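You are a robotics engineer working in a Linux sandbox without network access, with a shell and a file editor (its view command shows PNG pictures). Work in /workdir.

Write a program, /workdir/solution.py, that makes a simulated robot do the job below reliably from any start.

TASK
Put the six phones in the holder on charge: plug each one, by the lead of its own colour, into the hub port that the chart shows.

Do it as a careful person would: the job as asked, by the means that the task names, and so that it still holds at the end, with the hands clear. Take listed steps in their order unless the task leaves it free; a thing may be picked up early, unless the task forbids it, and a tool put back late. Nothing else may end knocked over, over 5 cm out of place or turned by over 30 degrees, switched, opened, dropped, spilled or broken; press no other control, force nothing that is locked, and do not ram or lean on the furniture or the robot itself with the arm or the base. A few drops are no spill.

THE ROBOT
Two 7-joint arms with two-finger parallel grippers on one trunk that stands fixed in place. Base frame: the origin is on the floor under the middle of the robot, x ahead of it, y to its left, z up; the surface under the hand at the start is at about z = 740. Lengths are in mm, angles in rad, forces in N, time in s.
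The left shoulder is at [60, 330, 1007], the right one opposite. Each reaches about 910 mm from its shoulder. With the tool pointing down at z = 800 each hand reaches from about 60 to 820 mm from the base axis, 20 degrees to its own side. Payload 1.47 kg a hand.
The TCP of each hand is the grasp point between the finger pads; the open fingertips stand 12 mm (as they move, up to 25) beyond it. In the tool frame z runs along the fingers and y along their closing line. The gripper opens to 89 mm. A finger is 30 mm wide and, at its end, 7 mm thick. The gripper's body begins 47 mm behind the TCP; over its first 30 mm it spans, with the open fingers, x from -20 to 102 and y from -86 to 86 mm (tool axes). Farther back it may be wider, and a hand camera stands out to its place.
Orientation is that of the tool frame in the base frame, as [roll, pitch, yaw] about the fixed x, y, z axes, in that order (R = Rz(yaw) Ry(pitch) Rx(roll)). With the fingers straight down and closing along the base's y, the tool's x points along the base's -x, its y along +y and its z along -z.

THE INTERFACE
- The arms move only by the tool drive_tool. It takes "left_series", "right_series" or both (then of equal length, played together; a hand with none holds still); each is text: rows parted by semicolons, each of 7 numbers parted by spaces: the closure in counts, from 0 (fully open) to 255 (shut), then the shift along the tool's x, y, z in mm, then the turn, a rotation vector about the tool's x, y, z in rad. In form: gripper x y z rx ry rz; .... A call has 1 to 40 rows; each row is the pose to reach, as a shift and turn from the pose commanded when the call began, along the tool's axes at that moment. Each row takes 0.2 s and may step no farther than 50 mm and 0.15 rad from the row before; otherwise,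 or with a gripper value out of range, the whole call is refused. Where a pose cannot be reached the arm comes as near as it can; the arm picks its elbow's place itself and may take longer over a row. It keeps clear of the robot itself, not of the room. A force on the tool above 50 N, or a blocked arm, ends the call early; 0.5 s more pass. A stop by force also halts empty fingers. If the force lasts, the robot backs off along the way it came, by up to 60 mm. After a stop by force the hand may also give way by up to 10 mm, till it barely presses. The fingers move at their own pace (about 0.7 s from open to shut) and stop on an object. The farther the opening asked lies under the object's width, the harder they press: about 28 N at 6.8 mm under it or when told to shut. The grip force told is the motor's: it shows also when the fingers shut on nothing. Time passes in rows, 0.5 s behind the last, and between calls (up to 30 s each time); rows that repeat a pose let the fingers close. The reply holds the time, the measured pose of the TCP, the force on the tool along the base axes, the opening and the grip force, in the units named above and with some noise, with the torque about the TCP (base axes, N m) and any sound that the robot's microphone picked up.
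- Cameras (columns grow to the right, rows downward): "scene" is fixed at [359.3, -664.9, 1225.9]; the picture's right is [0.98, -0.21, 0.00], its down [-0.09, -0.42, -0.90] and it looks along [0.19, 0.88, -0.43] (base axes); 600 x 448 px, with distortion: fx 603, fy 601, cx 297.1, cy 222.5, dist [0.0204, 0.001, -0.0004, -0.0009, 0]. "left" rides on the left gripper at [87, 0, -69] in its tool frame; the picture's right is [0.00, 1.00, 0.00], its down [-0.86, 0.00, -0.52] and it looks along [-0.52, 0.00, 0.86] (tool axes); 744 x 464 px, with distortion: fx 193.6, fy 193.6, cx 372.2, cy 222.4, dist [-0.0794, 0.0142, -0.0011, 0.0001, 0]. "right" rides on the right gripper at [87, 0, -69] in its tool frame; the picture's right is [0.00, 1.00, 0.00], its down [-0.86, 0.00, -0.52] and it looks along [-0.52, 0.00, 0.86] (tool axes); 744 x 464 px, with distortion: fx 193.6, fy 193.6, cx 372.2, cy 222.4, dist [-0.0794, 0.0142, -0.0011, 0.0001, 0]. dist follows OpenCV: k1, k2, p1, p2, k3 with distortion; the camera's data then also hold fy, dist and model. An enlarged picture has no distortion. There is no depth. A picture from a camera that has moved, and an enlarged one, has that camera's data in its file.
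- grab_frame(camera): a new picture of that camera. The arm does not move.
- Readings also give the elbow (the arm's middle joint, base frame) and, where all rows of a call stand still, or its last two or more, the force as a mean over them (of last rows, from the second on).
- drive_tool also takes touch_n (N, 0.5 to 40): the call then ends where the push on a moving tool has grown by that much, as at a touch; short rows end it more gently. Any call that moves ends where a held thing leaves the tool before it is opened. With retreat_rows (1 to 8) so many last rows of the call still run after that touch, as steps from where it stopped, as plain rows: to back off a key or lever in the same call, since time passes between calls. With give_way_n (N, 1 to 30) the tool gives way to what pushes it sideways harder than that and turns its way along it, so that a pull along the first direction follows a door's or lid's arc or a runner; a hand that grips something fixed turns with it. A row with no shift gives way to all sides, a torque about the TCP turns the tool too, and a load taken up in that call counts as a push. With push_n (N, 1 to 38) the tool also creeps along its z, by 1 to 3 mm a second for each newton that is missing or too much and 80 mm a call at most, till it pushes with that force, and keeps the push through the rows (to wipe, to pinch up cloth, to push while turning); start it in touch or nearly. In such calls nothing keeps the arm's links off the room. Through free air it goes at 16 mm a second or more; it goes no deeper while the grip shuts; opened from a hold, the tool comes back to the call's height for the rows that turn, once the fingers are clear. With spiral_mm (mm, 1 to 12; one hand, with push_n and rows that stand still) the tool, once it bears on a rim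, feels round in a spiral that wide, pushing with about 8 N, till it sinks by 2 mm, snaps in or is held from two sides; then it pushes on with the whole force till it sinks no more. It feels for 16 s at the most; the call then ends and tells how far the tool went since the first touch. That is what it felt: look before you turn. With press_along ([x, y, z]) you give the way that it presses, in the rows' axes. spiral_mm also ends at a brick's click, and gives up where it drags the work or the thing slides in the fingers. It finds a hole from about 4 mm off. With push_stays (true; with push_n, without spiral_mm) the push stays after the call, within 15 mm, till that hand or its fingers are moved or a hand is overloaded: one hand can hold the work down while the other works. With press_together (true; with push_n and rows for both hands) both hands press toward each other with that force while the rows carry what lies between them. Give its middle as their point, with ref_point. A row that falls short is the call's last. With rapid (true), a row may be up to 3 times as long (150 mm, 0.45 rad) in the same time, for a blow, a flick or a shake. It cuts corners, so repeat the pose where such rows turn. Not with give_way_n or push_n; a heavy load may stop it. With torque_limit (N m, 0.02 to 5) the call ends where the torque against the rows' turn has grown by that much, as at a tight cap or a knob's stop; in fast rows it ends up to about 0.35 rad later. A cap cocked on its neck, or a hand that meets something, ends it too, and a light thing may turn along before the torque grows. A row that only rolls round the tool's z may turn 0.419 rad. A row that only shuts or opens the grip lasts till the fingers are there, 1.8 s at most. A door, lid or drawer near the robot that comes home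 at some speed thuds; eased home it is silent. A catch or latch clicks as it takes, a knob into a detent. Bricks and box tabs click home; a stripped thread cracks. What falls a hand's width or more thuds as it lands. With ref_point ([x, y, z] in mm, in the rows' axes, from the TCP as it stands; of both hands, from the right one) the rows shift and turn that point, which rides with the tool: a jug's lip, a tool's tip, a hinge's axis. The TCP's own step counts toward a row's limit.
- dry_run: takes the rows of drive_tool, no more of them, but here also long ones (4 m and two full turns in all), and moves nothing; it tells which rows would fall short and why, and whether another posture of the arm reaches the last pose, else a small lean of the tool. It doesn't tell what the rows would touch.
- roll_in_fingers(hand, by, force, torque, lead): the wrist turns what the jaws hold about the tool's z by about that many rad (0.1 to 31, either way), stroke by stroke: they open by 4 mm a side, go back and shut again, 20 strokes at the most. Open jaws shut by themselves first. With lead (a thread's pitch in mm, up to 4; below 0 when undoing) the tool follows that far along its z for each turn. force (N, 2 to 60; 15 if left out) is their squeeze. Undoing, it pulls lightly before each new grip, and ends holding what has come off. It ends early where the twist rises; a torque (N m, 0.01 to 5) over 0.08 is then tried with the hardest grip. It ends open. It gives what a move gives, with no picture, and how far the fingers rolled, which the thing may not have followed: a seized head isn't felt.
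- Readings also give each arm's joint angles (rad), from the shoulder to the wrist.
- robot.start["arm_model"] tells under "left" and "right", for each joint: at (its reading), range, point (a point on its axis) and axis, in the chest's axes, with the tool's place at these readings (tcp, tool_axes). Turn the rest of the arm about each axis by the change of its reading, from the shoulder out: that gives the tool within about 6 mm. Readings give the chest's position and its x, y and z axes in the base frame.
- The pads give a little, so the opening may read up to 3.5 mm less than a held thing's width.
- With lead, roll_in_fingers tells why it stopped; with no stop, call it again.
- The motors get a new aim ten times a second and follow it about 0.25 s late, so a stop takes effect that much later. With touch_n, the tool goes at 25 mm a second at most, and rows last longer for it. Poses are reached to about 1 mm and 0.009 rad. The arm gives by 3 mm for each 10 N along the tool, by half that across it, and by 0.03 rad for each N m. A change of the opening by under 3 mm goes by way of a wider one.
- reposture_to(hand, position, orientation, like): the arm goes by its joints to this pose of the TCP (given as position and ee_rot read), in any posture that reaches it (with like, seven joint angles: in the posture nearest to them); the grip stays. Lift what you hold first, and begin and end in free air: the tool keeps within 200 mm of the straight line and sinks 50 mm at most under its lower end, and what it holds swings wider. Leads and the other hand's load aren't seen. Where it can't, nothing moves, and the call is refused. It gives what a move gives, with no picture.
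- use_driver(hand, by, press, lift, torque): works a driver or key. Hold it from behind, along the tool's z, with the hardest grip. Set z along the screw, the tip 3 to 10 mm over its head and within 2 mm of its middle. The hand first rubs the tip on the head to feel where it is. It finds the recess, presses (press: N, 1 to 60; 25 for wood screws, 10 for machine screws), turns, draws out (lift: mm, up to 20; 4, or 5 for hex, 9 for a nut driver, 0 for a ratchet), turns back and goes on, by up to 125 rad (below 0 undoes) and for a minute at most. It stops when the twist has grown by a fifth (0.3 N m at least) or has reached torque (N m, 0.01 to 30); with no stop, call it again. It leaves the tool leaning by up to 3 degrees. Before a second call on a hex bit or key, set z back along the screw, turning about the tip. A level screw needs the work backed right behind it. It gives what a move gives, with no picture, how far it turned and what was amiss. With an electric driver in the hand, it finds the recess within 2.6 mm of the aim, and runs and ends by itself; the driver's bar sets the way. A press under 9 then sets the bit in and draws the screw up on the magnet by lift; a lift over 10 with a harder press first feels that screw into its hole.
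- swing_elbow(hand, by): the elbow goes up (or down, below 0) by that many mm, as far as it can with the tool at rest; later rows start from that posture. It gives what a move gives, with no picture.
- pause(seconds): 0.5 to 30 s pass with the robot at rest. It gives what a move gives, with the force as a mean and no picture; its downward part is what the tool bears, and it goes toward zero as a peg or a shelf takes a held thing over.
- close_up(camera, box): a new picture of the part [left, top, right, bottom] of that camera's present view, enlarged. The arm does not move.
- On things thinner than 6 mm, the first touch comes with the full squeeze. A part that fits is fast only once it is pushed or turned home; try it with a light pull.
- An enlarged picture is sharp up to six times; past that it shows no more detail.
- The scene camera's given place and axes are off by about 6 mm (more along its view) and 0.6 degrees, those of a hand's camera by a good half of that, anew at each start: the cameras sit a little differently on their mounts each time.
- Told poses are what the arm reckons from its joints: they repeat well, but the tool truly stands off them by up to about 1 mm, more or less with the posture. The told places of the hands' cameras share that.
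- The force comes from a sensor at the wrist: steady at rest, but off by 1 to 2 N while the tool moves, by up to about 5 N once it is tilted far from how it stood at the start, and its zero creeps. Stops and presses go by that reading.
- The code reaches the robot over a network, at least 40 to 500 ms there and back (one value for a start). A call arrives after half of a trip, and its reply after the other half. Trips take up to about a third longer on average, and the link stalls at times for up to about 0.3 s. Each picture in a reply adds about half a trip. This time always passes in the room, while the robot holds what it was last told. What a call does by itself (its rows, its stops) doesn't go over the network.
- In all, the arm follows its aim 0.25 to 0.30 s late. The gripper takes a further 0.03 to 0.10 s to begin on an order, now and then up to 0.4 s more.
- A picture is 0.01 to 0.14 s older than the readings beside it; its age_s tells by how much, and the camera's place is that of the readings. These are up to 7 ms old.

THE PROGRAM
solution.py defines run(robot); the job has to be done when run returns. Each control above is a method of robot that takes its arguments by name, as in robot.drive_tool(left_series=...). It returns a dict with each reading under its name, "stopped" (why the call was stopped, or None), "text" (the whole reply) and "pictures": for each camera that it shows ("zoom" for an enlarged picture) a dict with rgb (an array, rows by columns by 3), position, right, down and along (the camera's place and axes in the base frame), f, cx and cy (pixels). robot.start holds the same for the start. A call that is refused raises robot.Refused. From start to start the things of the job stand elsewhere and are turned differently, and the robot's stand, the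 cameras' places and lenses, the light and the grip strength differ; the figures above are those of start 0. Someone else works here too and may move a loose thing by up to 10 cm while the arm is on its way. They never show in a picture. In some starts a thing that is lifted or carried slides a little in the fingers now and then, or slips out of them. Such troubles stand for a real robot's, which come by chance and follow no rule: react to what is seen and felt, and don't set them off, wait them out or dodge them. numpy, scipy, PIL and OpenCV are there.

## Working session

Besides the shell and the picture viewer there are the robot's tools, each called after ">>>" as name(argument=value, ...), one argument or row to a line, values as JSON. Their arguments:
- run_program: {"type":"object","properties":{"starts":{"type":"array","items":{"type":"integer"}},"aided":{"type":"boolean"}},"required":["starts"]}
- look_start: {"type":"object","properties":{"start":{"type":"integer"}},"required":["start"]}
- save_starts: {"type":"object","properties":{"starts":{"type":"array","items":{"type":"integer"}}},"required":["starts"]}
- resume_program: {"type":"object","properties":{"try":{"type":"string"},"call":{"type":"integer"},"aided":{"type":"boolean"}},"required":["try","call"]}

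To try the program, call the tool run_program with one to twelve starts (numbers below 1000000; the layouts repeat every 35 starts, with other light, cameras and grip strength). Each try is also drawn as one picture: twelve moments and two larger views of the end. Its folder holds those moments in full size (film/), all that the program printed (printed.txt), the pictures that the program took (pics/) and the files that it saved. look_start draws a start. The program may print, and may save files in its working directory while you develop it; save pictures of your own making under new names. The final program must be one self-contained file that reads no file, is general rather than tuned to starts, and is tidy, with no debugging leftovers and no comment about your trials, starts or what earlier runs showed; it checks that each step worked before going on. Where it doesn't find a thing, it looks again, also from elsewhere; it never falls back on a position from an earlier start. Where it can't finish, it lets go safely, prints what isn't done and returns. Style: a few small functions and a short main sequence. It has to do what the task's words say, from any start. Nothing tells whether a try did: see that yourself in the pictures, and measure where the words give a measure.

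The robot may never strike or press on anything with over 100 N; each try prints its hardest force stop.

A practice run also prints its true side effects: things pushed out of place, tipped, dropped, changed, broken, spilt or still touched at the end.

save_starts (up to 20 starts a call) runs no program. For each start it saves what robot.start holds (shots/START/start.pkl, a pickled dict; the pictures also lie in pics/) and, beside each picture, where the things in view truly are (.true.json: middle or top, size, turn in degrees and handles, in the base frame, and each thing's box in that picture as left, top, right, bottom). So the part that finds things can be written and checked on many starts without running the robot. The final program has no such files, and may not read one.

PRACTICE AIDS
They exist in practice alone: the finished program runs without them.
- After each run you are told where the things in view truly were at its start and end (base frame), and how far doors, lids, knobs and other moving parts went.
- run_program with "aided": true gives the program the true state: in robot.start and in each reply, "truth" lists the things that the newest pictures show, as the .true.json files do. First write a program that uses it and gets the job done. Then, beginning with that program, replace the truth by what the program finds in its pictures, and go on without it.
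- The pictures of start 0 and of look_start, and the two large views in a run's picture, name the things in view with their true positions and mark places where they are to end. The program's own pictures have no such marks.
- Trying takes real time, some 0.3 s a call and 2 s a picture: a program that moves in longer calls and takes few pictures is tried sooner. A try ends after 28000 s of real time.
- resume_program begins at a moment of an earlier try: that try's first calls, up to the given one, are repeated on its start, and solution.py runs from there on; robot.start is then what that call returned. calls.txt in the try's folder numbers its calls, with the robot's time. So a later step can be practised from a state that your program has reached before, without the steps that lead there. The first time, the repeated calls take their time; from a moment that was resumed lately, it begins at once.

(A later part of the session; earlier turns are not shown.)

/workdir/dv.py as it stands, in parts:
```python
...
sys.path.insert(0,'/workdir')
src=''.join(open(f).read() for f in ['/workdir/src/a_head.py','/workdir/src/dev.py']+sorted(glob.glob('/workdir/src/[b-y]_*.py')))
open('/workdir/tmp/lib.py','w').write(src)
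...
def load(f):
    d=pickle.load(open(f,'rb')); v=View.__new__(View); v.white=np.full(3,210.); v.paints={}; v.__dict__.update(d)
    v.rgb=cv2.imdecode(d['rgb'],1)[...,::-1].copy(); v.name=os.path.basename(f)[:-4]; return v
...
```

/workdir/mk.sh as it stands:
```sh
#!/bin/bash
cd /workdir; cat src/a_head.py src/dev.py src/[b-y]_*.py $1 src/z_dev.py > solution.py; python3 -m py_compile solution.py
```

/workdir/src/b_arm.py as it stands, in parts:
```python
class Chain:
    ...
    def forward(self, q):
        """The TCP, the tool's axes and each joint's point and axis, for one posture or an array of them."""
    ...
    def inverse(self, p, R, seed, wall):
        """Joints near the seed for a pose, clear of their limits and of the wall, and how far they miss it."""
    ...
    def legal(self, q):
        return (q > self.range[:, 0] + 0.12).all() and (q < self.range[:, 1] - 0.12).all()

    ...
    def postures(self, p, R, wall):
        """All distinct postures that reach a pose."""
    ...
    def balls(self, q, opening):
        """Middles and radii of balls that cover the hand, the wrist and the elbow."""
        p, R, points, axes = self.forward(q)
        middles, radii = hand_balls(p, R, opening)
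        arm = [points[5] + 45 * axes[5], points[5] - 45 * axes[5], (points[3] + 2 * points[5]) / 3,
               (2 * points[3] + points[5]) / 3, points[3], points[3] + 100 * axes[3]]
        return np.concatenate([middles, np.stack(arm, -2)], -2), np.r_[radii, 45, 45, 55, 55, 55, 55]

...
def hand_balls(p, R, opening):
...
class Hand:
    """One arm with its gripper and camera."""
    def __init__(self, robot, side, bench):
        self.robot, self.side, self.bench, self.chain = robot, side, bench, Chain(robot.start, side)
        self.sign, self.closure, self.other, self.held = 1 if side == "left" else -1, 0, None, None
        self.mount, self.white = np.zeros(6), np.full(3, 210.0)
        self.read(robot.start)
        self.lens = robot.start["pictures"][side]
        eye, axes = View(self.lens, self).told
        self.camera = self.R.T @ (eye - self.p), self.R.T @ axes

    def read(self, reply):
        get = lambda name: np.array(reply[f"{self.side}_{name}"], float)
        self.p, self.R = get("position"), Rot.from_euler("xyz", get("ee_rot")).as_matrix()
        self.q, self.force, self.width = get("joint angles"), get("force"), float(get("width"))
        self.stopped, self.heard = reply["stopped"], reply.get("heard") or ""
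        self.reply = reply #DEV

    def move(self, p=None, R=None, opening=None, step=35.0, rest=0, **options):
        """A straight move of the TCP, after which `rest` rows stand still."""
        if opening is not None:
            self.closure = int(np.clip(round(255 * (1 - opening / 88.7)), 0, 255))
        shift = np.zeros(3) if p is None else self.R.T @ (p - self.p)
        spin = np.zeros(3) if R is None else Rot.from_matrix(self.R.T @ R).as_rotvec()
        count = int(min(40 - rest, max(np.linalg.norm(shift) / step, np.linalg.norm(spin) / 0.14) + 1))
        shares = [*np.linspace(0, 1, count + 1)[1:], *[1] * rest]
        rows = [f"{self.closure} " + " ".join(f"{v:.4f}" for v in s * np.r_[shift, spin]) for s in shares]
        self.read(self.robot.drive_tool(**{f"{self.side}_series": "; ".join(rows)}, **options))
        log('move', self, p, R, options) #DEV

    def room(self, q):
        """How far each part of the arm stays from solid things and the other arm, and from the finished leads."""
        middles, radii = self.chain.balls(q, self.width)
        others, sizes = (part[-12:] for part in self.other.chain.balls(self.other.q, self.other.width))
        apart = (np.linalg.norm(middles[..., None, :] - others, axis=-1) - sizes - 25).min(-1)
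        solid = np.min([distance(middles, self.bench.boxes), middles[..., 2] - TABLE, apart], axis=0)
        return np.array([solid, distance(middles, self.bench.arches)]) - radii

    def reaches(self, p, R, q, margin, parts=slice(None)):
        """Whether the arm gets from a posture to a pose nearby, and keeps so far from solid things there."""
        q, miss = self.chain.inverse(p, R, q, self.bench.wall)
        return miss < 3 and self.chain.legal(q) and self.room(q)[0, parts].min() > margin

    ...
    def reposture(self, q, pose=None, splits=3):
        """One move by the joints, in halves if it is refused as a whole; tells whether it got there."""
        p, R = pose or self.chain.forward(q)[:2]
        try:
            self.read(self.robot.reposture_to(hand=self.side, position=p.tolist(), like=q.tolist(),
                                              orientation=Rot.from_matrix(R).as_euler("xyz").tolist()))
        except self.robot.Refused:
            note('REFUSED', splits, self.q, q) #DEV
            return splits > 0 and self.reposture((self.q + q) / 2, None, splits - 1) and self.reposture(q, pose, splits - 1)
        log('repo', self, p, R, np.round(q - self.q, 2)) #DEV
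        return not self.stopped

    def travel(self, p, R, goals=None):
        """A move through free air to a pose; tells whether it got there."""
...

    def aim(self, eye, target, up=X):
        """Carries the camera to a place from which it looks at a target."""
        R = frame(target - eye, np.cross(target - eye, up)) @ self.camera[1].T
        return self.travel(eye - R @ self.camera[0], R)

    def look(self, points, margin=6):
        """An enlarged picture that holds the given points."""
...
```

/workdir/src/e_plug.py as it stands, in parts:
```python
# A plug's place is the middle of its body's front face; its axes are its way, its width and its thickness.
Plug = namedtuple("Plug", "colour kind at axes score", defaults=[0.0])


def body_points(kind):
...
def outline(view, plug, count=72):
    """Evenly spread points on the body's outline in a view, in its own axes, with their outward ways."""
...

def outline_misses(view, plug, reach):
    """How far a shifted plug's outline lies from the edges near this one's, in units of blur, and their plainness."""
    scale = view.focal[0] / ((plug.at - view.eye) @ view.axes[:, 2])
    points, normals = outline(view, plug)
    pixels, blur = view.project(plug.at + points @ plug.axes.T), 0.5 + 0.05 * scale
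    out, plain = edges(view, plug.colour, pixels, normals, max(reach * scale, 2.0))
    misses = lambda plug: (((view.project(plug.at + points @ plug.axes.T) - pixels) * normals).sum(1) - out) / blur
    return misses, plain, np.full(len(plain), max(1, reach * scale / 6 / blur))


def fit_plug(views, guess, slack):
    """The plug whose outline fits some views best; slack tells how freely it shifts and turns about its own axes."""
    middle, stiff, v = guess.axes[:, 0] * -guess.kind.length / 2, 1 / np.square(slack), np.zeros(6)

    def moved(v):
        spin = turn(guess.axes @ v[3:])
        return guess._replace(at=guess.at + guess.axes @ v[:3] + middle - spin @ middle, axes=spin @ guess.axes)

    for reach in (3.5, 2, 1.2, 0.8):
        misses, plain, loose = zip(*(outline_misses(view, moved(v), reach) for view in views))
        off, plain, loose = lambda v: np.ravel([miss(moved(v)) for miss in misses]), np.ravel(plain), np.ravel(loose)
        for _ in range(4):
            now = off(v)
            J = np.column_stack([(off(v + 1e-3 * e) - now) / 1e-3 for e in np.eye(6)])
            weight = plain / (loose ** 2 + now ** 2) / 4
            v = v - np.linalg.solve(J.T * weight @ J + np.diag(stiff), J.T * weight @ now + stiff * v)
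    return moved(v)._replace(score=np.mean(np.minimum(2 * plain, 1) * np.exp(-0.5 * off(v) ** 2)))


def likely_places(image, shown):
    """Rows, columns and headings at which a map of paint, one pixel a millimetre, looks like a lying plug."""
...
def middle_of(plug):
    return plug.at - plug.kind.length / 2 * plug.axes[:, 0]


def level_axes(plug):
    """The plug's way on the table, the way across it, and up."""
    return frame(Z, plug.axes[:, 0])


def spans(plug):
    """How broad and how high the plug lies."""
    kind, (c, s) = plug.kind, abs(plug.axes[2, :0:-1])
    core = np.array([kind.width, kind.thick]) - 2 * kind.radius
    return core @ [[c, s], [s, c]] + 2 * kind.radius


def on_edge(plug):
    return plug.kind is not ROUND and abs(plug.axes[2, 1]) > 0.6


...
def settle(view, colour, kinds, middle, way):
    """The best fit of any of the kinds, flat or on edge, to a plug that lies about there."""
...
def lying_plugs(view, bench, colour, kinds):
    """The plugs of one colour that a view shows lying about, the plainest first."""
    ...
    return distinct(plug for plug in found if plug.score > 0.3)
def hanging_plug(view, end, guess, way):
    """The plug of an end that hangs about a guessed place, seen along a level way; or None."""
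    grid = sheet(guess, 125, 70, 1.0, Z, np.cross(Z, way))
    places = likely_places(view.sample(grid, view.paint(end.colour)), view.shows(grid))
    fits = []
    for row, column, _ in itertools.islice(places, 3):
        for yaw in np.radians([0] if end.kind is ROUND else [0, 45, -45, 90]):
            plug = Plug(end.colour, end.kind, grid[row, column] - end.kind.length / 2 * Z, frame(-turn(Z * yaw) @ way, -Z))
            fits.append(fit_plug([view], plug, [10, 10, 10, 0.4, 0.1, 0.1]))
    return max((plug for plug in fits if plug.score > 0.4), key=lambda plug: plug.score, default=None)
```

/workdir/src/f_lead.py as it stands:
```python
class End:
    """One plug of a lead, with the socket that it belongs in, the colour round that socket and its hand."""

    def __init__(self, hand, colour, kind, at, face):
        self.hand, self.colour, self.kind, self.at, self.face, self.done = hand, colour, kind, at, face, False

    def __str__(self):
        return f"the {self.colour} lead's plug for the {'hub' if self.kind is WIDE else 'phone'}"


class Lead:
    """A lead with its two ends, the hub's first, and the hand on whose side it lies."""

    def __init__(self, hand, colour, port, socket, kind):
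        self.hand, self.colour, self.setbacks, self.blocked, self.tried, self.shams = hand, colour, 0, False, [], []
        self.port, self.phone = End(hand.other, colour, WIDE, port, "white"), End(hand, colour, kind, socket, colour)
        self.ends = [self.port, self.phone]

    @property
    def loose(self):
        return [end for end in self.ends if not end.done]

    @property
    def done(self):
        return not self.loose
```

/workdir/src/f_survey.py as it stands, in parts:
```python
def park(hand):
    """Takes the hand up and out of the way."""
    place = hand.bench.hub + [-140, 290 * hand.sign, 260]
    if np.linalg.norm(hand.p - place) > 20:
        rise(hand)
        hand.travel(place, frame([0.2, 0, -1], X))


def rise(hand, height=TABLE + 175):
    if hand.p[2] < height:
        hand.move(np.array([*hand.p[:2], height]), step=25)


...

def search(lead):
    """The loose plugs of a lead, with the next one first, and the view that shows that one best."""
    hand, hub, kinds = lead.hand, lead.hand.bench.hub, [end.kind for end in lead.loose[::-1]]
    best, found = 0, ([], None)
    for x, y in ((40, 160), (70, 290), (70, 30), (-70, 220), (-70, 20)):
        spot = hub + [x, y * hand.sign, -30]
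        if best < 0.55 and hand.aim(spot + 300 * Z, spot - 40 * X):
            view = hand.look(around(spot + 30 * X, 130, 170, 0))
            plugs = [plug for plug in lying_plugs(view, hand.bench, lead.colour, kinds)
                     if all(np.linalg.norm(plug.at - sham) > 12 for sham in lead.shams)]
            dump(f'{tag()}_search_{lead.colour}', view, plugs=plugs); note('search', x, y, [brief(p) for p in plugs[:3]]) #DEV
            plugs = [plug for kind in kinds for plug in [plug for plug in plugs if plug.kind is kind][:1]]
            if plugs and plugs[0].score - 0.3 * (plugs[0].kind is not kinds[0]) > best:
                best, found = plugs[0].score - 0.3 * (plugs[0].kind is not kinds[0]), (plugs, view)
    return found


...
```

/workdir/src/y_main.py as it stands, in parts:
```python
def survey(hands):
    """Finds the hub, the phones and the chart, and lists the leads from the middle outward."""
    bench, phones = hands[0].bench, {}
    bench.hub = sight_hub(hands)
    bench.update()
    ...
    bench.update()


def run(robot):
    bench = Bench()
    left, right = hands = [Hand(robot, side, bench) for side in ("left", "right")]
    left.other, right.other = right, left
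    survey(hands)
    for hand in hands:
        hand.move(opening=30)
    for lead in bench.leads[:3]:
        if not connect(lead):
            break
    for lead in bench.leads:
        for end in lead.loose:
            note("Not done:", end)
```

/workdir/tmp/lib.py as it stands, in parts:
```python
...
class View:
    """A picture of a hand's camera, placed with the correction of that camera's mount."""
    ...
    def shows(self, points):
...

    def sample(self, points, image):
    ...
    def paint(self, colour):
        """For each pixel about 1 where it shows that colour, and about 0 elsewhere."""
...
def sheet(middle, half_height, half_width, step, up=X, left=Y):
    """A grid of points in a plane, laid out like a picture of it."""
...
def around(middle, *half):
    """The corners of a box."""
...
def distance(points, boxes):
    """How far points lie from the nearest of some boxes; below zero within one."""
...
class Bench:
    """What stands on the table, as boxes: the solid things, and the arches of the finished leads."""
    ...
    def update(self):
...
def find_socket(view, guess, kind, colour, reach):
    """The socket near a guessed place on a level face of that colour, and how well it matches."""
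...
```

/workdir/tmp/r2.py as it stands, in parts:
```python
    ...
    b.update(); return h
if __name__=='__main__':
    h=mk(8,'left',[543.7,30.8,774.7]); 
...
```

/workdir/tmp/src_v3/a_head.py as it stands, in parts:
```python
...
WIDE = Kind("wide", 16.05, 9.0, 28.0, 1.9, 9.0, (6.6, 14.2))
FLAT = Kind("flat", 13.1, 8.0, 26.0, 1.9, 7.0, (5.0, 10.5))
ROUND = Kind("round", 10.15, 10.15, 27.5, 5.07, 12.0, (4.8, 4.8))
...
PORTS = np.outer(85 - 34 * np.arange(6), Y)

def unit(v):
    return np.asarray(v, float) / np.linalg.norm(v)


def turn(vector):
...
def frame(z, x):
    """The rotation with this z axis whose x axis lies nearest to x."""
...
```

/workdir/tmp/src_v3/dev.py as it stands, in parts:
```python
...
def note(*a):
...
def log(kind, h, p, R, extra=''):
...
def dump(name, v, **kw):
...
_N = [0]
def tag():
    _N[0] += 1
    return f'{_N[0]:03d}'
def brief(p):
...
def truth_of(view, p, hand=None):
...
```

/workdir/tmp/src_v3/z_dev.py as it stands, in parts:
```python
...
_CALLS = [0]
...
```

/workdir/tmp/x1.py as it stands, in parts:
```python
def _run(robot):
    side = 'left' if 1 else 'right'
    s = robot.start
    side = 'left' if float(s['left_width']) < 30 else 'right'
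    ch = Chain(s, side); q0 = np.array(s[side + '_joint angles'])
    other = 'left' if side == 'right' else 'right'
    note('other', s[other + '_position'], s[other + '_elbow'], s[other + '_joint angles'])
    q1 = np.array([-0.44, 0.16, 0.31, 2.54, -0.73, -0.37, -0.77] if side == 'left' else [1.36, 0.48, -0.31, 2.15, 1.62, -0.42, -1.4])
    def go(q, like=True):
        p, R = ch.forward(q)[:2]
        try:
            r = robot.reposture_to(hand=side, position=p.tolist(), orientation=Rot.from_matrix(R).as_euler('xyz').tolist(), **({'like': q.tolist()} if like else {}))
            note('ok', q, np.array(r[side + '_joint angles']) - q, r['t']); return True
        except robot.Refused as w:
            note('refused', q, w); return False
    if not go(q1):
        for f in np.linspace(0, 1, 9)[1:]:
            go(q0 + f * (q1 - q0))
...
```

```bash
cd /workdir
python3 - <<'E'
def sub(f,a,b,n=1):
    f='/workdir/src/'+f; s=open(f).read(); assert a in s,(f,a); open(f,'w').write(s.replace(a,b,n))
sub('a_head.py','''def unit(v):''','''class Setback(Exception):
    """A step did not work out."""


def need(outcome, otherwise):
    """The outcome of a step, which has to be a good one."""
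    if not outcome:
        raise Setback(otherwise)
    return outcome


def unit(v):''')
sub('b_arm.py','''        self.sign, self.closure, self.other, self.held = 1 if side == "left" else -1, 0, None, None
''','''        self.sign, self.closure, self.other = 1 if side == "left" else -1, 0, None
        self.held, self.firm = None, False  # The plug in the tool's frame, and whether it can be plugged in like that.
''')
sub('b_arm.py','''    def move(self, p=None''','''    def hear(self, reply):
        """Takes in the readings after a move, which must not have lost a plug or run into something."""
        lost = []
        for hand in (self, self.other):
            hand.read(reply)
            if hand.held and hand.width < 1.2:
                hand.held = lost.append(hand)
        need(not lost, "a plug slipped out of the fingers")
        need("limit" not in (self.stopped or ""), "the hand ran into something")

    def move(self, p=None''')
sub('b_arm.py','''        self.read(self.robot.drive_tool(**{f"{self.side}_series": "; ".join(rows)}, **options))
        log('move', self, p, R, options) #DEV
''','''        self.hear(self.robot.drive_tool(**{f"{self.side}_series": "; ".join(rows)}, **options))
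        log('move', self, p, R, options) #DEV
''')
sub('b_arm.py','''            self.read(self.robot.reposture_to(''','''            self.hear(self.robot.reposture_to(''')
sub('b_arm.py','- sizes - 25).min(-1)','- sizes - 55).min(-1)')
sub('b_arm.py','''    def aim(self''','''    def shift(self, p, R):
        """A short move through free air that keeps the arm's posture; tells whether it got there."""
        return self.reaches(p, R, self.q, 3) and self.travel(p, R, [self.chain.inverse(p, R, self.q, self.bench.wall)[0]])

    def aim(self''')
sub('dev.py',"def tag():","def tag():")
s=open('/workdir/src/e_plug.py').read()
s=s.replace('''def outline_misses(view, plug, reach):''','''def outline_misses(view, plug, reach, between_fingers):''')
s=s.replace('''    points, normals = outline(view, plug)
    pixels, blur''','''    points, normals = outline(view, plug)
    points, normals = (part[abs(normals[:, 1]) >= 0.8 * between_fingers] for part in (points, normals))
    pixels, blur''')
s=s.replace('def fit_plug(views, guess, slack):','def fit_plug(views, guess, slack, between_fingers=False):')
s=s.replace('''        misses, plain, loose = zip(*(outline_misses(view, moved(v), reach) for view in views))
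        off, plain, loose = lambda v: np.ravel([miss(moved(v)) for miss in misses]), np.ravel(plain), np.ravel(loose)
''','''        misses, plain, loose = zip(*(outline_misses(view, moved(v), reach, between_fingers) for view in views))
        plain, loose = np.concatenate(plain), np.concatenate(loose)
        off = lambda v: np.concatenate([miss(moved(v)) for miss in misses])
''')
s=s[:s.index('def hanging_plug')]+'''def hanging_plug(view, end, spot, way):
    """The plug of an end that hangs about a spot, seen along a level way; or None."""
    left = np.cross(Z, way)
    grid = sheet(spot + 20 * Z, 125, 80, 1.0, Z, left)
    places = likely_places(view.sample(grid, view.paint(end.colour)), view.shows(grid))
    fits = []
    for row, column, heading in itertools.islice(places, 2):
        down = (np.cos(heading) * Z + np.sin(heading) * left) * -np.sign(np.cos(heading))
        for roll in np.radians([0] if end.kind is ROUND else [0, 45, -45, 90]):
            axes = frame(turn(down * roll) @ -way, down)
            fits.append(fit_plug([view], Plug(end.colour, end.kind, grid[row, column] + 13 * down, axes), HANGING))
    return max((plug for plug in fits if plug.score > 0.5), key=lambda plug: plug.score, default=None)


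'''
s=s.replace('''defaults=[0.0])
''','''defaults=[0.0])
HANGING = [10, 10, 10, 0.4, 0.2, 0.2]
''',1)
open('/workdir/src/e_plug.py','w').write(s)
E
cat > src/g_pick.py <<'E'
# A grip: how far back from the plug's body, the camera over the lead (1) or over the tip (-1), its lean and roll.
Grip = namedtuple("Grip", "back way lean roll")
ROLLS = (0, 0.12, -0.12, 0.24, -0.24)
FIRM_GRIPS = [Grip(0, 1, lean, roll) for roll in ROLLS for lean in (0.21, 0.32, 0.45)]
TURNED_GRIPS = [Grip(0, -1, lean, roll) for roll in ROLLS for lean in (0, 0.25)]
NECK_GRIPS = [Grip(back, way, lean, roll) for back in (27, 50) for roll in ROLLS for way in (1, -1) for lean in (0, 0.25)]
CLIMB = 150 * Z


def grip_pose(plug, grip):
    """The TCP's pose for a lying plug: leaning over its lead, with the fingers short of its front."""
    R = turn(X * grip.roll) @ frame([np.sin(grip.lean), 0, -np.cos(grip.lean)], -grip.way * X)
    corners = around(24 * Z, 15, gap(plug, grip) / 2 + 6, 0) @ R.T
    p = [plug.kind.length / 2 - 3.5 - grip.back - corners[:, 0].max(), 24 * -R[1, 2], -spans(plug)[1] / 2 - corners[:, 2].min()]
    return middle_of(plug) + level_axes(plug) @ p, level_axes(plug) @ R


def gap(plug, grip):
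    """How far the fingers are open when they come down."""
    return 12 if grip.back else spans(plug)[0] + 6


def postures_for(hand, p, R, opening):
    """Postures from which the hand can come down to a low pose, if that is clear of everything."""
    middles, radii = hand_balls(p + np.outer([3, 30, 60, 90], Z), R, opening)
    if (distance(middles, hand.bench.boxes) - radii).min() < 1:
        return []
    return [q for q in hand.chain.postures(p + CLIMB, R, hand.bench.wall) if hand.reaches(p, R, q, 3, np.s_[-6:])]


def approach(hand, plug, grips):
    """Takes the hand over a plug for the first of the grips that is clear of everything; returns that grip."""
    failures = 0
    for grip in grips:
        p, R = grip_pose(plug, grip)
        goals = postures_for(hand, p, R, gap(plug, grip))
        if goals and hand.travel(p + CLIMB, R, goals):
            note('grip', grip) #DEV
            hand.move(p + 45 * Z, R, step=30)
            return grip
        failures += bool(goals)
        if failures == 3:
            break
    raise Setback("the plug lies out of reach")


def close_look(lead, plug):
    """The plug as it shows from just above."""
    view = lead.hand.look(around(middle_of(plug), 36, 36, 0))
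    middle = middle_of(plug) - (view.eye - plug.at) / (view.eye - plug.at)[2] * (spans(plug)[1] - plug.kind.thick) / 2
    seen = settle(view, plug.colour, [end.kind for end in lead.loose], middle, level_axes(plug)[:, 0])
    dump(f'{tag()}_close_{plug.colour}', view, plugs=[seen]); note('close', brief(seen), 'moved', np.round(seen.at - plug.at, 1), truth_of(view, seen)) #DEV
    return seen


def reach_for(lead, plug, grips):
    """Brings the hand over a plug, anew if it lies otherwise than it seemed; returns the plug and the grip for it."""
    for _ in range(3):
        grip = approach(lead.hand, plug, grips)
        first, plug = plug, close_look(lead, plug)
        if plug.score < 0.4:
            break
        if np.linalg.norm(plug.at - first.at) < 12 and plug.axes[:, 0] @ first.axes[:, 0] > 0.9:
            return plug, grip
        rise(lead.hand)
    raise Setback("the plug does not lie where it seemed to")


def touch_down(hand, p, R, opening=None):
    """Lowers the fingers to the table; returns how much higher than expected they met something."""
    hand.move(p + 16 * Z, R, opening, step=20, rest=1)
    hand.move(p - 4 * Z, R, step=3, touch_n=3)
    early = hand.p[2] - p[2]
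    hand.move(np.array([*p[:2], hand.p[2] + 0.7]))
    note('touch', round(early, 1)) #DEV
    return early


def close_on(hand, plug):
    """Closes the fingers on a plug, which they turn square to them."""
    at, way = (hand.R.T @ v * [1, 0, 1] for v in (middle_of(plug) - hand.p, plug.axes[:, 0]))
    hand.move(opening=0, rest=1)
    note('width', hand.width) #DEV
    if hand.width > 2:
        hand.held = plug._replace(at=at + plug.kind.length / 2 * unit(way), axes=frame(np.cross(way, Y), way))
    hand.firm = -1.0 < hand.width - plug.kind.width < 0.6 and way[0] < 0


def release(hand):
    """Opens the fingers a little."""
    hand.held = None
    hand.move(opening=hand.width + 6, rest=1)


def put_down(hand):
    """Lays what the hand holds on the table at its side."""
    spot = hand.bench.hub + [40, 300 * hand.sign, 10]
    if hand.travel(spot + CLIMB, frame([0.2, 0, -1], X * np.sign(hand.held.axes[0, 0]))):
        hand.move(spot - 12 * Z, step=20)
    release(hand)
    rise(hand)


def fetch(lead):
    """Picks a lead up from the table: by its small plug, else by whatever can be had."""
    hand, alone = lead.hand, lead.port.done
    park(hand.other)
    hand.move(opening=30)
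    plug = need(search(lead), "no plug is to be seen")
    need(not (alone and on_edge(plug)), "the plug lies on its edge")
    by_neck = any(np.linalg.norm(plug.at - at) < 12 for at in lead.tried)
    lead.tried.append(plug.at)
    plug, grip = reach_for(lead, plug, FIRM_GRIPS if alone else (FIRM_GRIPS + TURNED_GRIPS) * (not by_neck) + NECK_GRIPS)
    early = touch_down(hand, *grip_pose(plug, grip), gap(plug, grip))
    close_on(hand, plug)
    hand.firm &= early < 4.5 and not grip.back
    if alone and not hand.firm:
        release(hand)
    rise(hand, hand.p[2] + CLIMB[2])
    need(hand.held, "the fingers missed the plug")
    if plug.kind is WIDE:
        hang(hand)
        put_down(hand)
        raise Setback("the small plug cannot be had")


E
cat > src/h_hang.py <<'E'
def station(hand):
    """Where a hand lets a plug hang for the other one, and the level way along which that one comes."""
    return hand.bench.hub + [-50, 150 * hand.sign, 55], turn(Z * 0.25 * hand.sign)[:, 0]


def hang(hand, turned=0.0):
    """Lifts what the hand holds until the lead hangs free, and brings its lower plug gently to the station."""
    spot, way = station(hand)
    way = turn(Z * turned) @ way
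    R = frame(0.6 * way - 0.8 * Z, way * np.sign(hand.held.axes[0, 0]))
    top = spot + 60 * way + 410 * Z
    for share in (0, 0.4, 0.7, 1):
        lift = np.array([*(hand.p + share * (top - hand.p))[:2], top[2]])
        low = lift - 160 * Z * (hand.p[2] < top[2] - 50)
        goals = [q for q in hand.chain.postures(low, R, hand.bench.wall) if hand.reaches(lift, R, q, 3) and hand.reaches(top, R, q, 3)]
        if goals and hand.travel(low, R, goals):
            for p in (lift, top):
                hand.move(p, R, step=np.linalg.norm(p - hand.p) / 12.5 + 0.1)
            return
    raise Setback("the lead cannot be lifted")


def air_pose(plug, back=0.0, lean=0.25):
    """The TCP's pose for a plug that points down, or so far before it: the fingers reach past it, short of its front."""
    R = frame([np.sin(lean), 0, -np.cos(lean)], -X)
    return plug.at + plug.axes @ ([-3, 0, back - 10] - R @ [-15, 0, 24]), plug.axes @ R


def toward(plug, way):
    """The plug with that face as its top which looks against a level way."""
    if plug.kind is ROUND:
        return plug._replace(axes=frame(np.cross(plug.axes[:, 0], np.cross(plug.axes[:, 0], way)), plug.axes[:, 0]))
    return plug._replace(axes=plug.axes * ([1, 1, 1] if plug.axes[:, 2] @ way < 0 else [1, -1, -1]))


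def await_plug(end):
    """The end's hand watches its hanging plug until that has stopped swinging; returns it with the view."""
    hand, (spot, way) = end.hand, station(end.hand.other)
    hand.move(opening=50)
    need(hand.travel(*air_pose(Plug(end.colour, end.kind, spot + 50 * Z, frame(-way, -Z)), 110)), "the station is out of reach")
    last = None
    for _ in range(10):
        view = hand.look(around(spot + 10 * Z, 40, 40, 70))
        plug = hanging_plug(view, end, spot, way)
        dump(f'{tag()}_hang_{end.colour}', view, plugs=[plug] if plug else [], spot=spot, way=way); note('hang', hand.reply['t'], plug and (np.round(plug.at - spot, 1), np.round(Rot.from_matrix(frame(-way, -Z).T @ toward(plug, way).axes).as_rotvec(), 2), round(plug.score, 2), truth_of(view, plug))) #DEV
        if plug and last and np.linalg.norm(np.cross(middle_of(plug) - middle_of(last), view.ray(plug.at))) < 1:
            return toward(plug, way), view
        last = plug
        hand.hear(hand.robot.pause(seconds=1.0))
    raise Setback("no plug hangs still at the station")


def take(end, plug, view):
    """The end's hand closes on its hanging plug, after a second look from near by; tells whether it could get at it."""
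    hand, way = end.hand, station(end.hand.other)[1]
    leans = (lean for lean in (0.25, 0.4, 0.12) if hand.reaches(*air_pose(plug, 0, lean), hand.q, 5))
    lean = next(leans, None)
    if lean is None or not hand.shift(*air_pose(plug, 40, lean)):
        return False
    near = hand.look(around(middle_of(plug), 22, 22, 28))
    plug = toward(fit_plug([view, near], fit_plug([near], plug, HANGING), HANGING), way)
    dump(f'{tag()}_near_{end.colour}', near, plugs=[plug]); note('near', lean, np.round(Rot.from_matrix(frame(-way, -Z).T @ plug.axes).as_rotvec(), 2), round(plug.score, 2), truth_of(near, plug)) #DEV
    need(plug.score > 0.45, "the two views of the plug do not agree")
    hand.move(*air_pose(plug, 0, lean), step=15, rest=1)
    close_on(hand, plug)
    if not hand.firm:
        release(hand)
        hand.move(hand.p - 60 * hand.R[:, 2], opening=50)
    return need(hand.firm, "the fingers missed the plug")


def hand_over(lead, end):
    """Lets the lead hang from the hand that holds it, and takes its free end with the other hand."""
    holder, turned = end.hand.other, 0.0
    way = station(holder)[1]
    for _ in range(3):
        hang(holder, turned)
        plug, view = await_plug(end)
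        askew = np.arctan2(np.cross(way, -plug.axes[:, 2])[2], way @ -plug.axes[:, 2])
        if abs(askew) < 0.6 and take(end, plug, view):
            return make_way(lead, holder)
        turned = ((turned - askew) * holder.sign + 2.3) % np.pi * holder.sign - 2.3 * holder.sign
    raise Setback("the hanging plug is out of reach")


def make_way(lead, holder):
    """With a plug in each hand: slackens the lead, and leaves room for the wide plug to go to its port."""
    taker = holder.other
    above = lead.port.at + [15, 70 * holder.sign, min(holder.p[2] - taker.p[2], 380) - 45]
    need(holder.shift(above, holder.R) or holder.travel(above, holder.R), "the lead cannot be slackened")
    if taker is lead.hand:
        need(taker.travel(lead.port.at + [-30, 230 * taker.sign, 170], frame(X - 0.25 * Z, Z)), "there is no room")


E
cat > src/i_seat.py <<'E'
def in_hand(hand):
    """Looks whether the plug has slid in the fingers, and notes how it sits now."""
    held = hand.held
    hand.firm &= abs(hand.width - held.kind.width) < 1.3
    need(hand.firm, "the plug has turned in the fingers")
    guess = held._replace(at=hand.p + hand.R @ held.at, axes=hand.R @ held.axes)
    view = hand.look(around(middle_of(guess), 12, 12, 22))
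    fits = [fit_plug([view], guess._replace(at=guess.at + shift * guess.axes[:, 0]), [2, 0.1, 1.5, 0.01, 0.04, 0.01], True)
            for shift in (0, -5, 5)]
    seen = max(fits, key=lambda plug: plug.score - 0.04 * np.linalg.norm(plug.at - guess.at))
    dump(f'{tag()}_held_{held.colour}', view, plugs=[seen], guess=guess); note('held', round(seen.score, 2), 'moved', np.round(guess.axes.T @ (seen.at - guess.at), 1), np.round(Rot.from_matrix(guess.axes.T @ seen.axes).as_rotvec()[1], 2), truth_of(view, seen), '| prior', truth_of(view, guess)[-20:]) #DEV
    if seen.score > 0.5:
        hand.held = seen._replace(at=hand.R.T @ (seen.at - hand.p), axes=hand.R.T @ seen.axes)


def over(end, height, back=0):
    """The TCP's pose that holds an end's plug upright, with its tip so high over its socket and so far before it."""
    held = end.hand.held
    R = turn(Z * end.hand.bench.heading) @ frame(-X, -Z) @ held.axes.T
    return end.at + [-back, 0, height] - R @ (held.at + held.kind.tip * held.axes[:, 0]), R


def depth(end):
    """How far the plug's tip is below the rim of its socket."""
    return (over(end, 0)[0] - end.hand.p)[2]


def press(hand, force, **options):
    """Pushes the held plug down; tells whether it snapped in."""
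    hand.move(push_n=force, press_along=(hand.R.T @ -Z).tolist(), **options)
    note('  press', force, hand.heard, [v for k, v in hand.reply.items() if 'first touch' in k], (hand.stopped or '')[30:90]) #DEV
    return "snap" in hand.heard


def regrip(hand, higher):
    """Takes hold of a standing plug anew, somewhat higher."""
    place, held = hand.p + higher * Z, hand.held
    release(hand)
    for _ in range(2):
        hand.move(place)
    hand.held = held._replace(at=held.at + higher * held.axes[:, 0])
    hand.move(opening=0, rest=1)


def push_home(end):
    """Feels for the socket under the plug and pushes it in, with a new grip if need be; tells whether it sits."""
    hand = end.hand
    snapped = press(hand, 18, rest=2, spiral_mm=4)
    note('SEAT', end, round(depth(end), 1), hand.heard, [v for k, v in hand.reply.items() if 'first touch' in k], (hand.stopped or '')[30:90]) #DEV
    if snapped or depth(end) < 3.5:
        return snapped
    regrip(hand, 4)
    note('AGAIN', hand.width) #DEV
    return press(hand, 24, rest=10)


def seat(end):
    """Plugs in a plug that is held before its socket, if that socket shows free; tells whether it sits."""
    hand = end.hand
    hand.move(*over(end, 58), step=15)
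    in_hand(hand)
    hand.move(*over(end, 16), step=20, rest=1)
    view = hand.look(around(end.at + 15 * Z, 10, 14, 20))
    at, score = find_socket(view, end.at, end.kind, end.face, [7, 4])
    dump(f'{tag()}_socket_{end.colour}', view, socket=at); note('socket', np.round(at - end.at, 1), round(score, 2), 'HIDDEN' * (score < 0.75)) #DEV
    if score < 0.75:
        return False
    end.at = at
    for height in (4, 2):
        hand.move(*over(end, height))
    sits = push_home(end)
    dump(f'{tag()}_seated_{end.colour}', view := hand.look(around(end.at + 15 * Z, 10, 14, 20))); note(truth_of(view, hand.held)) #DEV
    return sits


def plug_in(end):
    """Plugs in the plug that an end's hand holds, and lets go of it."""
    hand = end.hand
    if not hand.firm:
        return put_down(hand)
    if not hand.other.held:
        park(hand.other)
    p, R = over(end, 58, 30)
    goals = [q for q in hand.chain.postures(p, R, hand.bench.wall) if hand.reaches(*over(end, -end.kind.tip), q, -4)]
    need(hand.travel(p, R, goals), "the socket is out of reach")
    end.done = any(seat(end) for _ in range(2))
    if end.done:
        release(hand)
    hand.move(hand.p + 16 * Z, step=8)
    hand.move(hand.p + [-60 * end.done, 0, 30], step=15)
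    hand.bench.update()
    need(end.done, "the plug does not go in")


def unplug(end):
    """Takes a wide plug out of the hub again, so that its lead can be lifted by it."""
    hand = end.hand
    park(hand.other)
    plug = Plug(end.colour, end.kind, end.at + Z, turn(Z * hand.bench.heading) @ frame(-X, -Z))
    hand.move(opening=plug.kind.width + 6)
    p, R = air_pose(plug)
    need(hand.travel(p + [-60, 0, 40], R), "the hub is out of reach")
    for offset in ([-35, 0, 5], [0, 0, 0]):
        hand.move(p + offset, R, step=15, rest=1)
    close_on(hand, plug)
    end.done = False
    hand.bench.update()
    hand.move(p + 16 * Z, step=4)
    hand.move(p + [-30, 0, 150], step=25)
    need(hand.held, "the fingers missed the plug")


def advance(lead):
    """Does the next thing that a lead needs."""
    free = [end for end in lead.loose if not end.hand.held]
    note('=====', lead.colour, 'plug_in' if not free else 'hand_over' if len(free) < len(lead.loose) else 'fetch', lead.setbacks, lead.hand.reply['t'], 'call', _CALLS[0]) #DEV
    if not free:
        plug_in(lead.loose[0])
    elif len(free) < len(lead.loose):
        hand_over(lead, free[0])
    elif lead.port.done and lead.given_up:
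        lead.given_up = False
        unplug(lead.port)
    else:
        lead.given_up = True
        fetch(lead)
        lead.given_up = False


def connect(lead, patience):
    """Works on a lead until both of its plugs sit, or until there have been so many setbacks."""
    while not lead.done and lead.setbacks < patience:
        try:
            advance(lead)
        except Setback as setback:
            lead.setbacks, lead.trouble = lead.setbacks + 1, setback
            note('SETBACK', setback) #DEV
            for end in lead.ends:
                if not end.hand.held:
                    rise(end.hand)
        dump(f'{tag()}_scene', View(lead.hand.robot.grab_frame(camera='scene')['pictures']['scene'], lead.hand)) if lead.hand.held is None or lead.setbacks else 0 #DEV
    for end in lead.ends:
        if end.hand.held:
            put_down(end.hand)


E
python3 - <<'E'
def sub(f,a,b,n=1):
    f='/workdir/src/'+f; s=open(f).read(); assert a in s,(f,a); open(f,'w').write(s.replace(a,b,n))
sub('f_lead.py','self.hand, self.colour, self.setbacks, self.blocked, self.tried, self.shams = hand, colour, 0, False, [], []','self.hand, self.colour, self.setbacks, self.trouble, self.tried, self.given_up = hand, colour, 0, None, [], False')
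s=open('/workdir/src/f_survey.py').read(); s=s[:s.index('def search')]+'''def search(lead):
    """The lead's small plug where it lies; else its wide one, if that is loose; or None."""
    hand, hub, kinds = lead.hand, lead.hand.bench.hub, [end.kind for end in lead.loose]
    worth = lambda plug: plug.score - 0.3 * (plug.kind is WIDE) - 0.2 * sum(np.linalg.norm(plug.at - at) < 12 for at in lead.tried)
    found = []
    for x, y in ((40, 160), (70, 290), (70, 30), (-70, 220), (-70, 20)):
        spot = hub + [x, y * hand.sign, -30]
        if max(map(worth, found), default=0) < 0.55 and hand.aim(spot + 300 * Z, spot - 40 * X):
            view = hand.look(around(spot + 30 * X, 130, 170, 0))
            plugs = lying_plugs(view, hand.bench, lead.colour, kinds)
            dump(f'{tag()}_search_{lead.colour}', view, plugs=plugs); note('search', x, y, [brief(p) for p in plugs[:3]]) #DEV
            found += [plug for plug in plugs if plug.score > 0.45]
    return max(found, key=worth, default=None)


'''
open('/workdir/src/f_survey.py','w').write(s)
s=open('/workdir/src/y_main.py').read(); s=s[:s.index('def run')]+'''def run(robot):
    bench = Bench()
    left, right = hands = [Hand(robot, side, bench) for side in ("left", "right")]
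    left.other, right.other = right, left
    survey(hands)
    for patience in (4,):
        for lead in bench.leads[:LEADS]:
            connect(lead, patience)
    for hand in hands:
        park(hand)
    for lead in bench.leads:
        for end in lead.loose:
            note("Not done:", end, lead.trouble)
LEADS = 6 #DEV
'''
open('/workdir/src/y_main.py','w').write(s)
E
./mk.sh && cat > tmp/mock.py <<'E'
"""kinematic dry run of the whole job with perfect sight: python3 tmp/mock.py [starts] [swap]"""
from dv import *
import json, time, re
LOG=[]; lib.note=lambda *a:LOG.append(' '.join(map(str,a))); lib.log=lambda *a:None; lib.dump=lambda *a,**k:None; lib.truth_of=lambda *a:''; lib._CALLS=[0]
HUBS={14:(393,80),26:(493,130),27:(543,80),0:(543,130),30:(543,130),**{k:(493,80) for k in (2,9,12,13,15,17,24,25,29)}}
class Rb:
    class Refused(Exception): pass
    def __init__(s,st): s.start=pickle.load(open(f'/workdir/shots/{st}/start.pkl','rb')); s.r=dict(s.start); s.calls=0; s.gap=1e9; s.taut=0; s.worst=''
    def put(s,h,q,w=None):
        for qq in np.linspace(h.q,q,8):
            a,ra=h.chain.balls(qq,20); b,rb=h.other.chain.balls(h.other.q,20); g=(np.linalg.norm(a[:,None]-b,axis=-1)-ra[:,None]-rb).min()
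            if g<s.gap: s.gap=g; s.worst=[l for l in LOG if l.startswith('==')][-1:]
            p,R=h.chain.forward(qq)[:2]
            if s.lead:
                rears=[]
                for e in s.lead.ends:
                    if e.done: rears.append(e.at+50*Z)
                    elif e.hand.held:
                        pp,RR=(p,R) if e.hand is h else (e.hand.p,e.hand.R); rears.append(pp+RR@(e.hand.held.at-50*e.hand.held.axes[:,0]))
                if len(rears)==2 and not s.fresh: s.taut=max(s.taut,np.linalg.norm(rears[0]-rears[1]))
        if np.abs(q-h.q).max()>0.02: s.fresh=False
        s.r[h.side+'_position']=p; s.r[h.side+'_ee_rot']=Rot.from_matrix(R).as_euler('xyz'); s.r[h.side+'_joint angles']=q
        if w is not None: s.r[h.side+'_width']=w
        s.calls+=1; s.r['stopped']=None; s.r['heard']=''; return s.r
    def reposture_to(s,hand,position,like,orientation): return s.put(s.h[hand],np.array(like))
    def pause(s,seconds): return s.r
    def grab_frame(s,camera): return {'pictures':{'scene':s.start['pictures']['scene']}}
    def drive_tool(s,**k):
        side='left' if 'left_series' in k else 'right'; h=s.h[side]; v=np.array(k[side+'_series'].split(';')[-1].split(),float)
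        p,R=h.p+h.R@v[1:4],h.R@turn(v[4:]); q=h.q
        for _ in range(2): q,miss=h.chain.inverse(p,R,q,h.bench.wall)
        if miss>3 or not h.chain.legal(q): LOG.append(f'SHORT {side} {miss:.0f}')
        w=88.7*(1-v[0]/255)
        if v[0]==255:
            w=next(e.kind.width for e in s.lead.ends if e.hand is h)
            if h.width>w+2: s.fresh=True
        r=s.put(h,q,w)
        if 'push_n' in k: r['heard']='snap'
        return r
def job(st,swap=False):
    LOG.clear(); rb=Rb(st); b=Bench(); b.hub=np.array([*HUBS.get(st,(543,30)),775.]); L,Rr=[Hand(rb,s,b) for s in ('left','right')]; L.other,Rr.other=Rr,L; rb.h={'left':L,'right':Rr}; rb.lead=None
    for h in (L,Rr): h.hear(rb.put(h,h.q)); h.look=lambda *a:None
    b.leads=[Lead(L if y>0 else Rr,c,b.hub+PORTS[n-1],b.hub+[161,y,z],k) for c,k,y,z,n in (('yellow',FLAT,-37,100,3),('green',FLAT,37,100,4),('white',ROUND,-111,84,6),('blue',ROUND,111,84,1),('purple',FLAT,-185,100,5),('red',FLAT,185,100,2))]
    b.update(); T={t['name']:t for f in glob.glob(f'/workdir/shots/{st}/pics/*.true.json') for t in (lambda t:t if isinstance(t,list) else t['things'])(json.load(open(f)))}
    def search(lead):
        if lead.port.done: return None
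        t=T.get(f'{lead.colour} small plug') or dict(centre=T['purple charging lead']['centre']+np.array([120,-30,2]),yaw=-90)
        a=turn(Z*np.radians(t['yaw']+90)); pl=Plug(lead.colour,lead.phone.kind,np.array(t['centre'])+13*a[:,0],a,0.8)
        spot=b.hub+[40,160*lead.hand.sign,-30]; lead.hand.aim(spot+300*Z,spot-40*X); return pl
    lib.search=search; lib.close_look=lambda lead,p:p; lib.in_hand=lambda h:None; lib.find_socket=lambda v,at,*a:(at,1)
    class V:
        def ray(s,p): return X
    for h in (L,Rr): h.look=lambda *a:V()
    lib.hanging_plug=lambda v,end,spot,way:Plug(end.colour,end.kind,spot,frame(-way,-Z),0.8); lib.fit_plug=lambda v,p,*a:p
    co=lib.close_on
    def close_on(h,p):
        co(h,p)
        if swap and p.kind is not WIDE and abs(p.axes[2,0])<0.5: h.firm=False
    lib.close_on=close_on
    for h in (L,Rr): park(h)
    out=[]
    for lead in b.leads:
        rb.lead=lead; rb.gap=1e9; rb.taut=0; n=len(LOG); connect(lead,4)
        fl=[l[:44] for l in LOG[n:] if re.match('SETB|SHORT|NOTR|grip Grip.back=[1-9]|grip.*way=-1',l) and not (swap and 'no plug is' in l)]
        if fl or not lead.done or rb.gap<62 or rb.taut>335: out.append(f"{lead.colour}{'' if lead.done else ' FAILED'} gap {rb.gap:.0f} {rb.worst[0].split()[2] if rb.gap<62 else ''} taut {rb.taut:.0f} {sorted(set(fl))}")
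    lib.close_on=co
    print(st,b.hub[:2],'calls',rb.calls,*out,sep='\n    ' if out else ' ',flush=True)
if __name__=='__main__':
    import warnings; warnings.simplefilter('ignore')
    for st in [int(a) for a in sys.argv[1:] if a.isdigit()]: job(st,'swap' in sys.argv)
E
export PYTHONPATH=$PYTHONPATH:/workdir:/workdir/tmp; time (python3 tmp/mock.py 0 3 > tmp/m1.txt 2>&1 & python3 tmp/mock.py 9 14 > tmp/m2.txt 2>&1; wait); cat tmp/m1.txt tmp/m2.txt | cut -c1-220
```

```text
0
    [543. 130.]
    calls
    366
    yellow gap 52 plug_in taut 265 []
    green gap 46 plug_in taut 265 []
    white gap 52 plug_in taut 265 []
    blue FAILED gap 42 hand_over taut 0 ['SETBACK the hanging plug is out of reach']
    purple gap 52 plug_in taut 267 []
    red FAILED gap 42 hand_over taut 0 ['SETBACK the hanging plug is out of reach', 'grip Grip(back=50, way=1, lean=0.25, roll=0)']
3
    [543.  30.]
    calls
    315
    yellow gap 52 plug_in taut 265 []
    green gap 51 plug_in taut 265 []
    white gap 52 plug_in taut 265 []
    blue gap 52 plug_in taut 265 []
    purple gap 50 plug_in taut 267 []
    red gap 47 plug_in taut 324 []
9
    [493.  80.]
    calls
    265
    yellow gap 46 plug_in taut 332 []
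    green gap 45 plug_in taut 285 []
    white gap 52 plug_in taut 265 []
    blue FAILED gap 207  taut 0 ['NOTRAVEL right [327.17 200.42 903.47] [ 0.24', 'SETBACK the station is out of reach']
    purple gap 52 plug_in taut 267 []
    red FAILED gap 207  taut 0 ['NOTRAVEL right [327.17 200.42 903.47] [ 0.24', 'SETBACK the station is out of reach']
14
    [393.  80.]
    calls
    296
    yellow gap 52 plug_in taut 291 []
    green gap 45 plug_in taut 265 []
    white gap 52 plug_in taut 266 []
    blue FAILED gap 186  taut 0 ['NOTRAVEL right [227.17 200.42 903.47] [ 0.24', 'SETBACK the station is out of reach']
    purple gap 52 plug_in taut 267 []
    red gap 50 plug_in taut 267 ['SHORT left 0']
real	1m49.370s
user	3m31.052s
sys	0m0.901s
```

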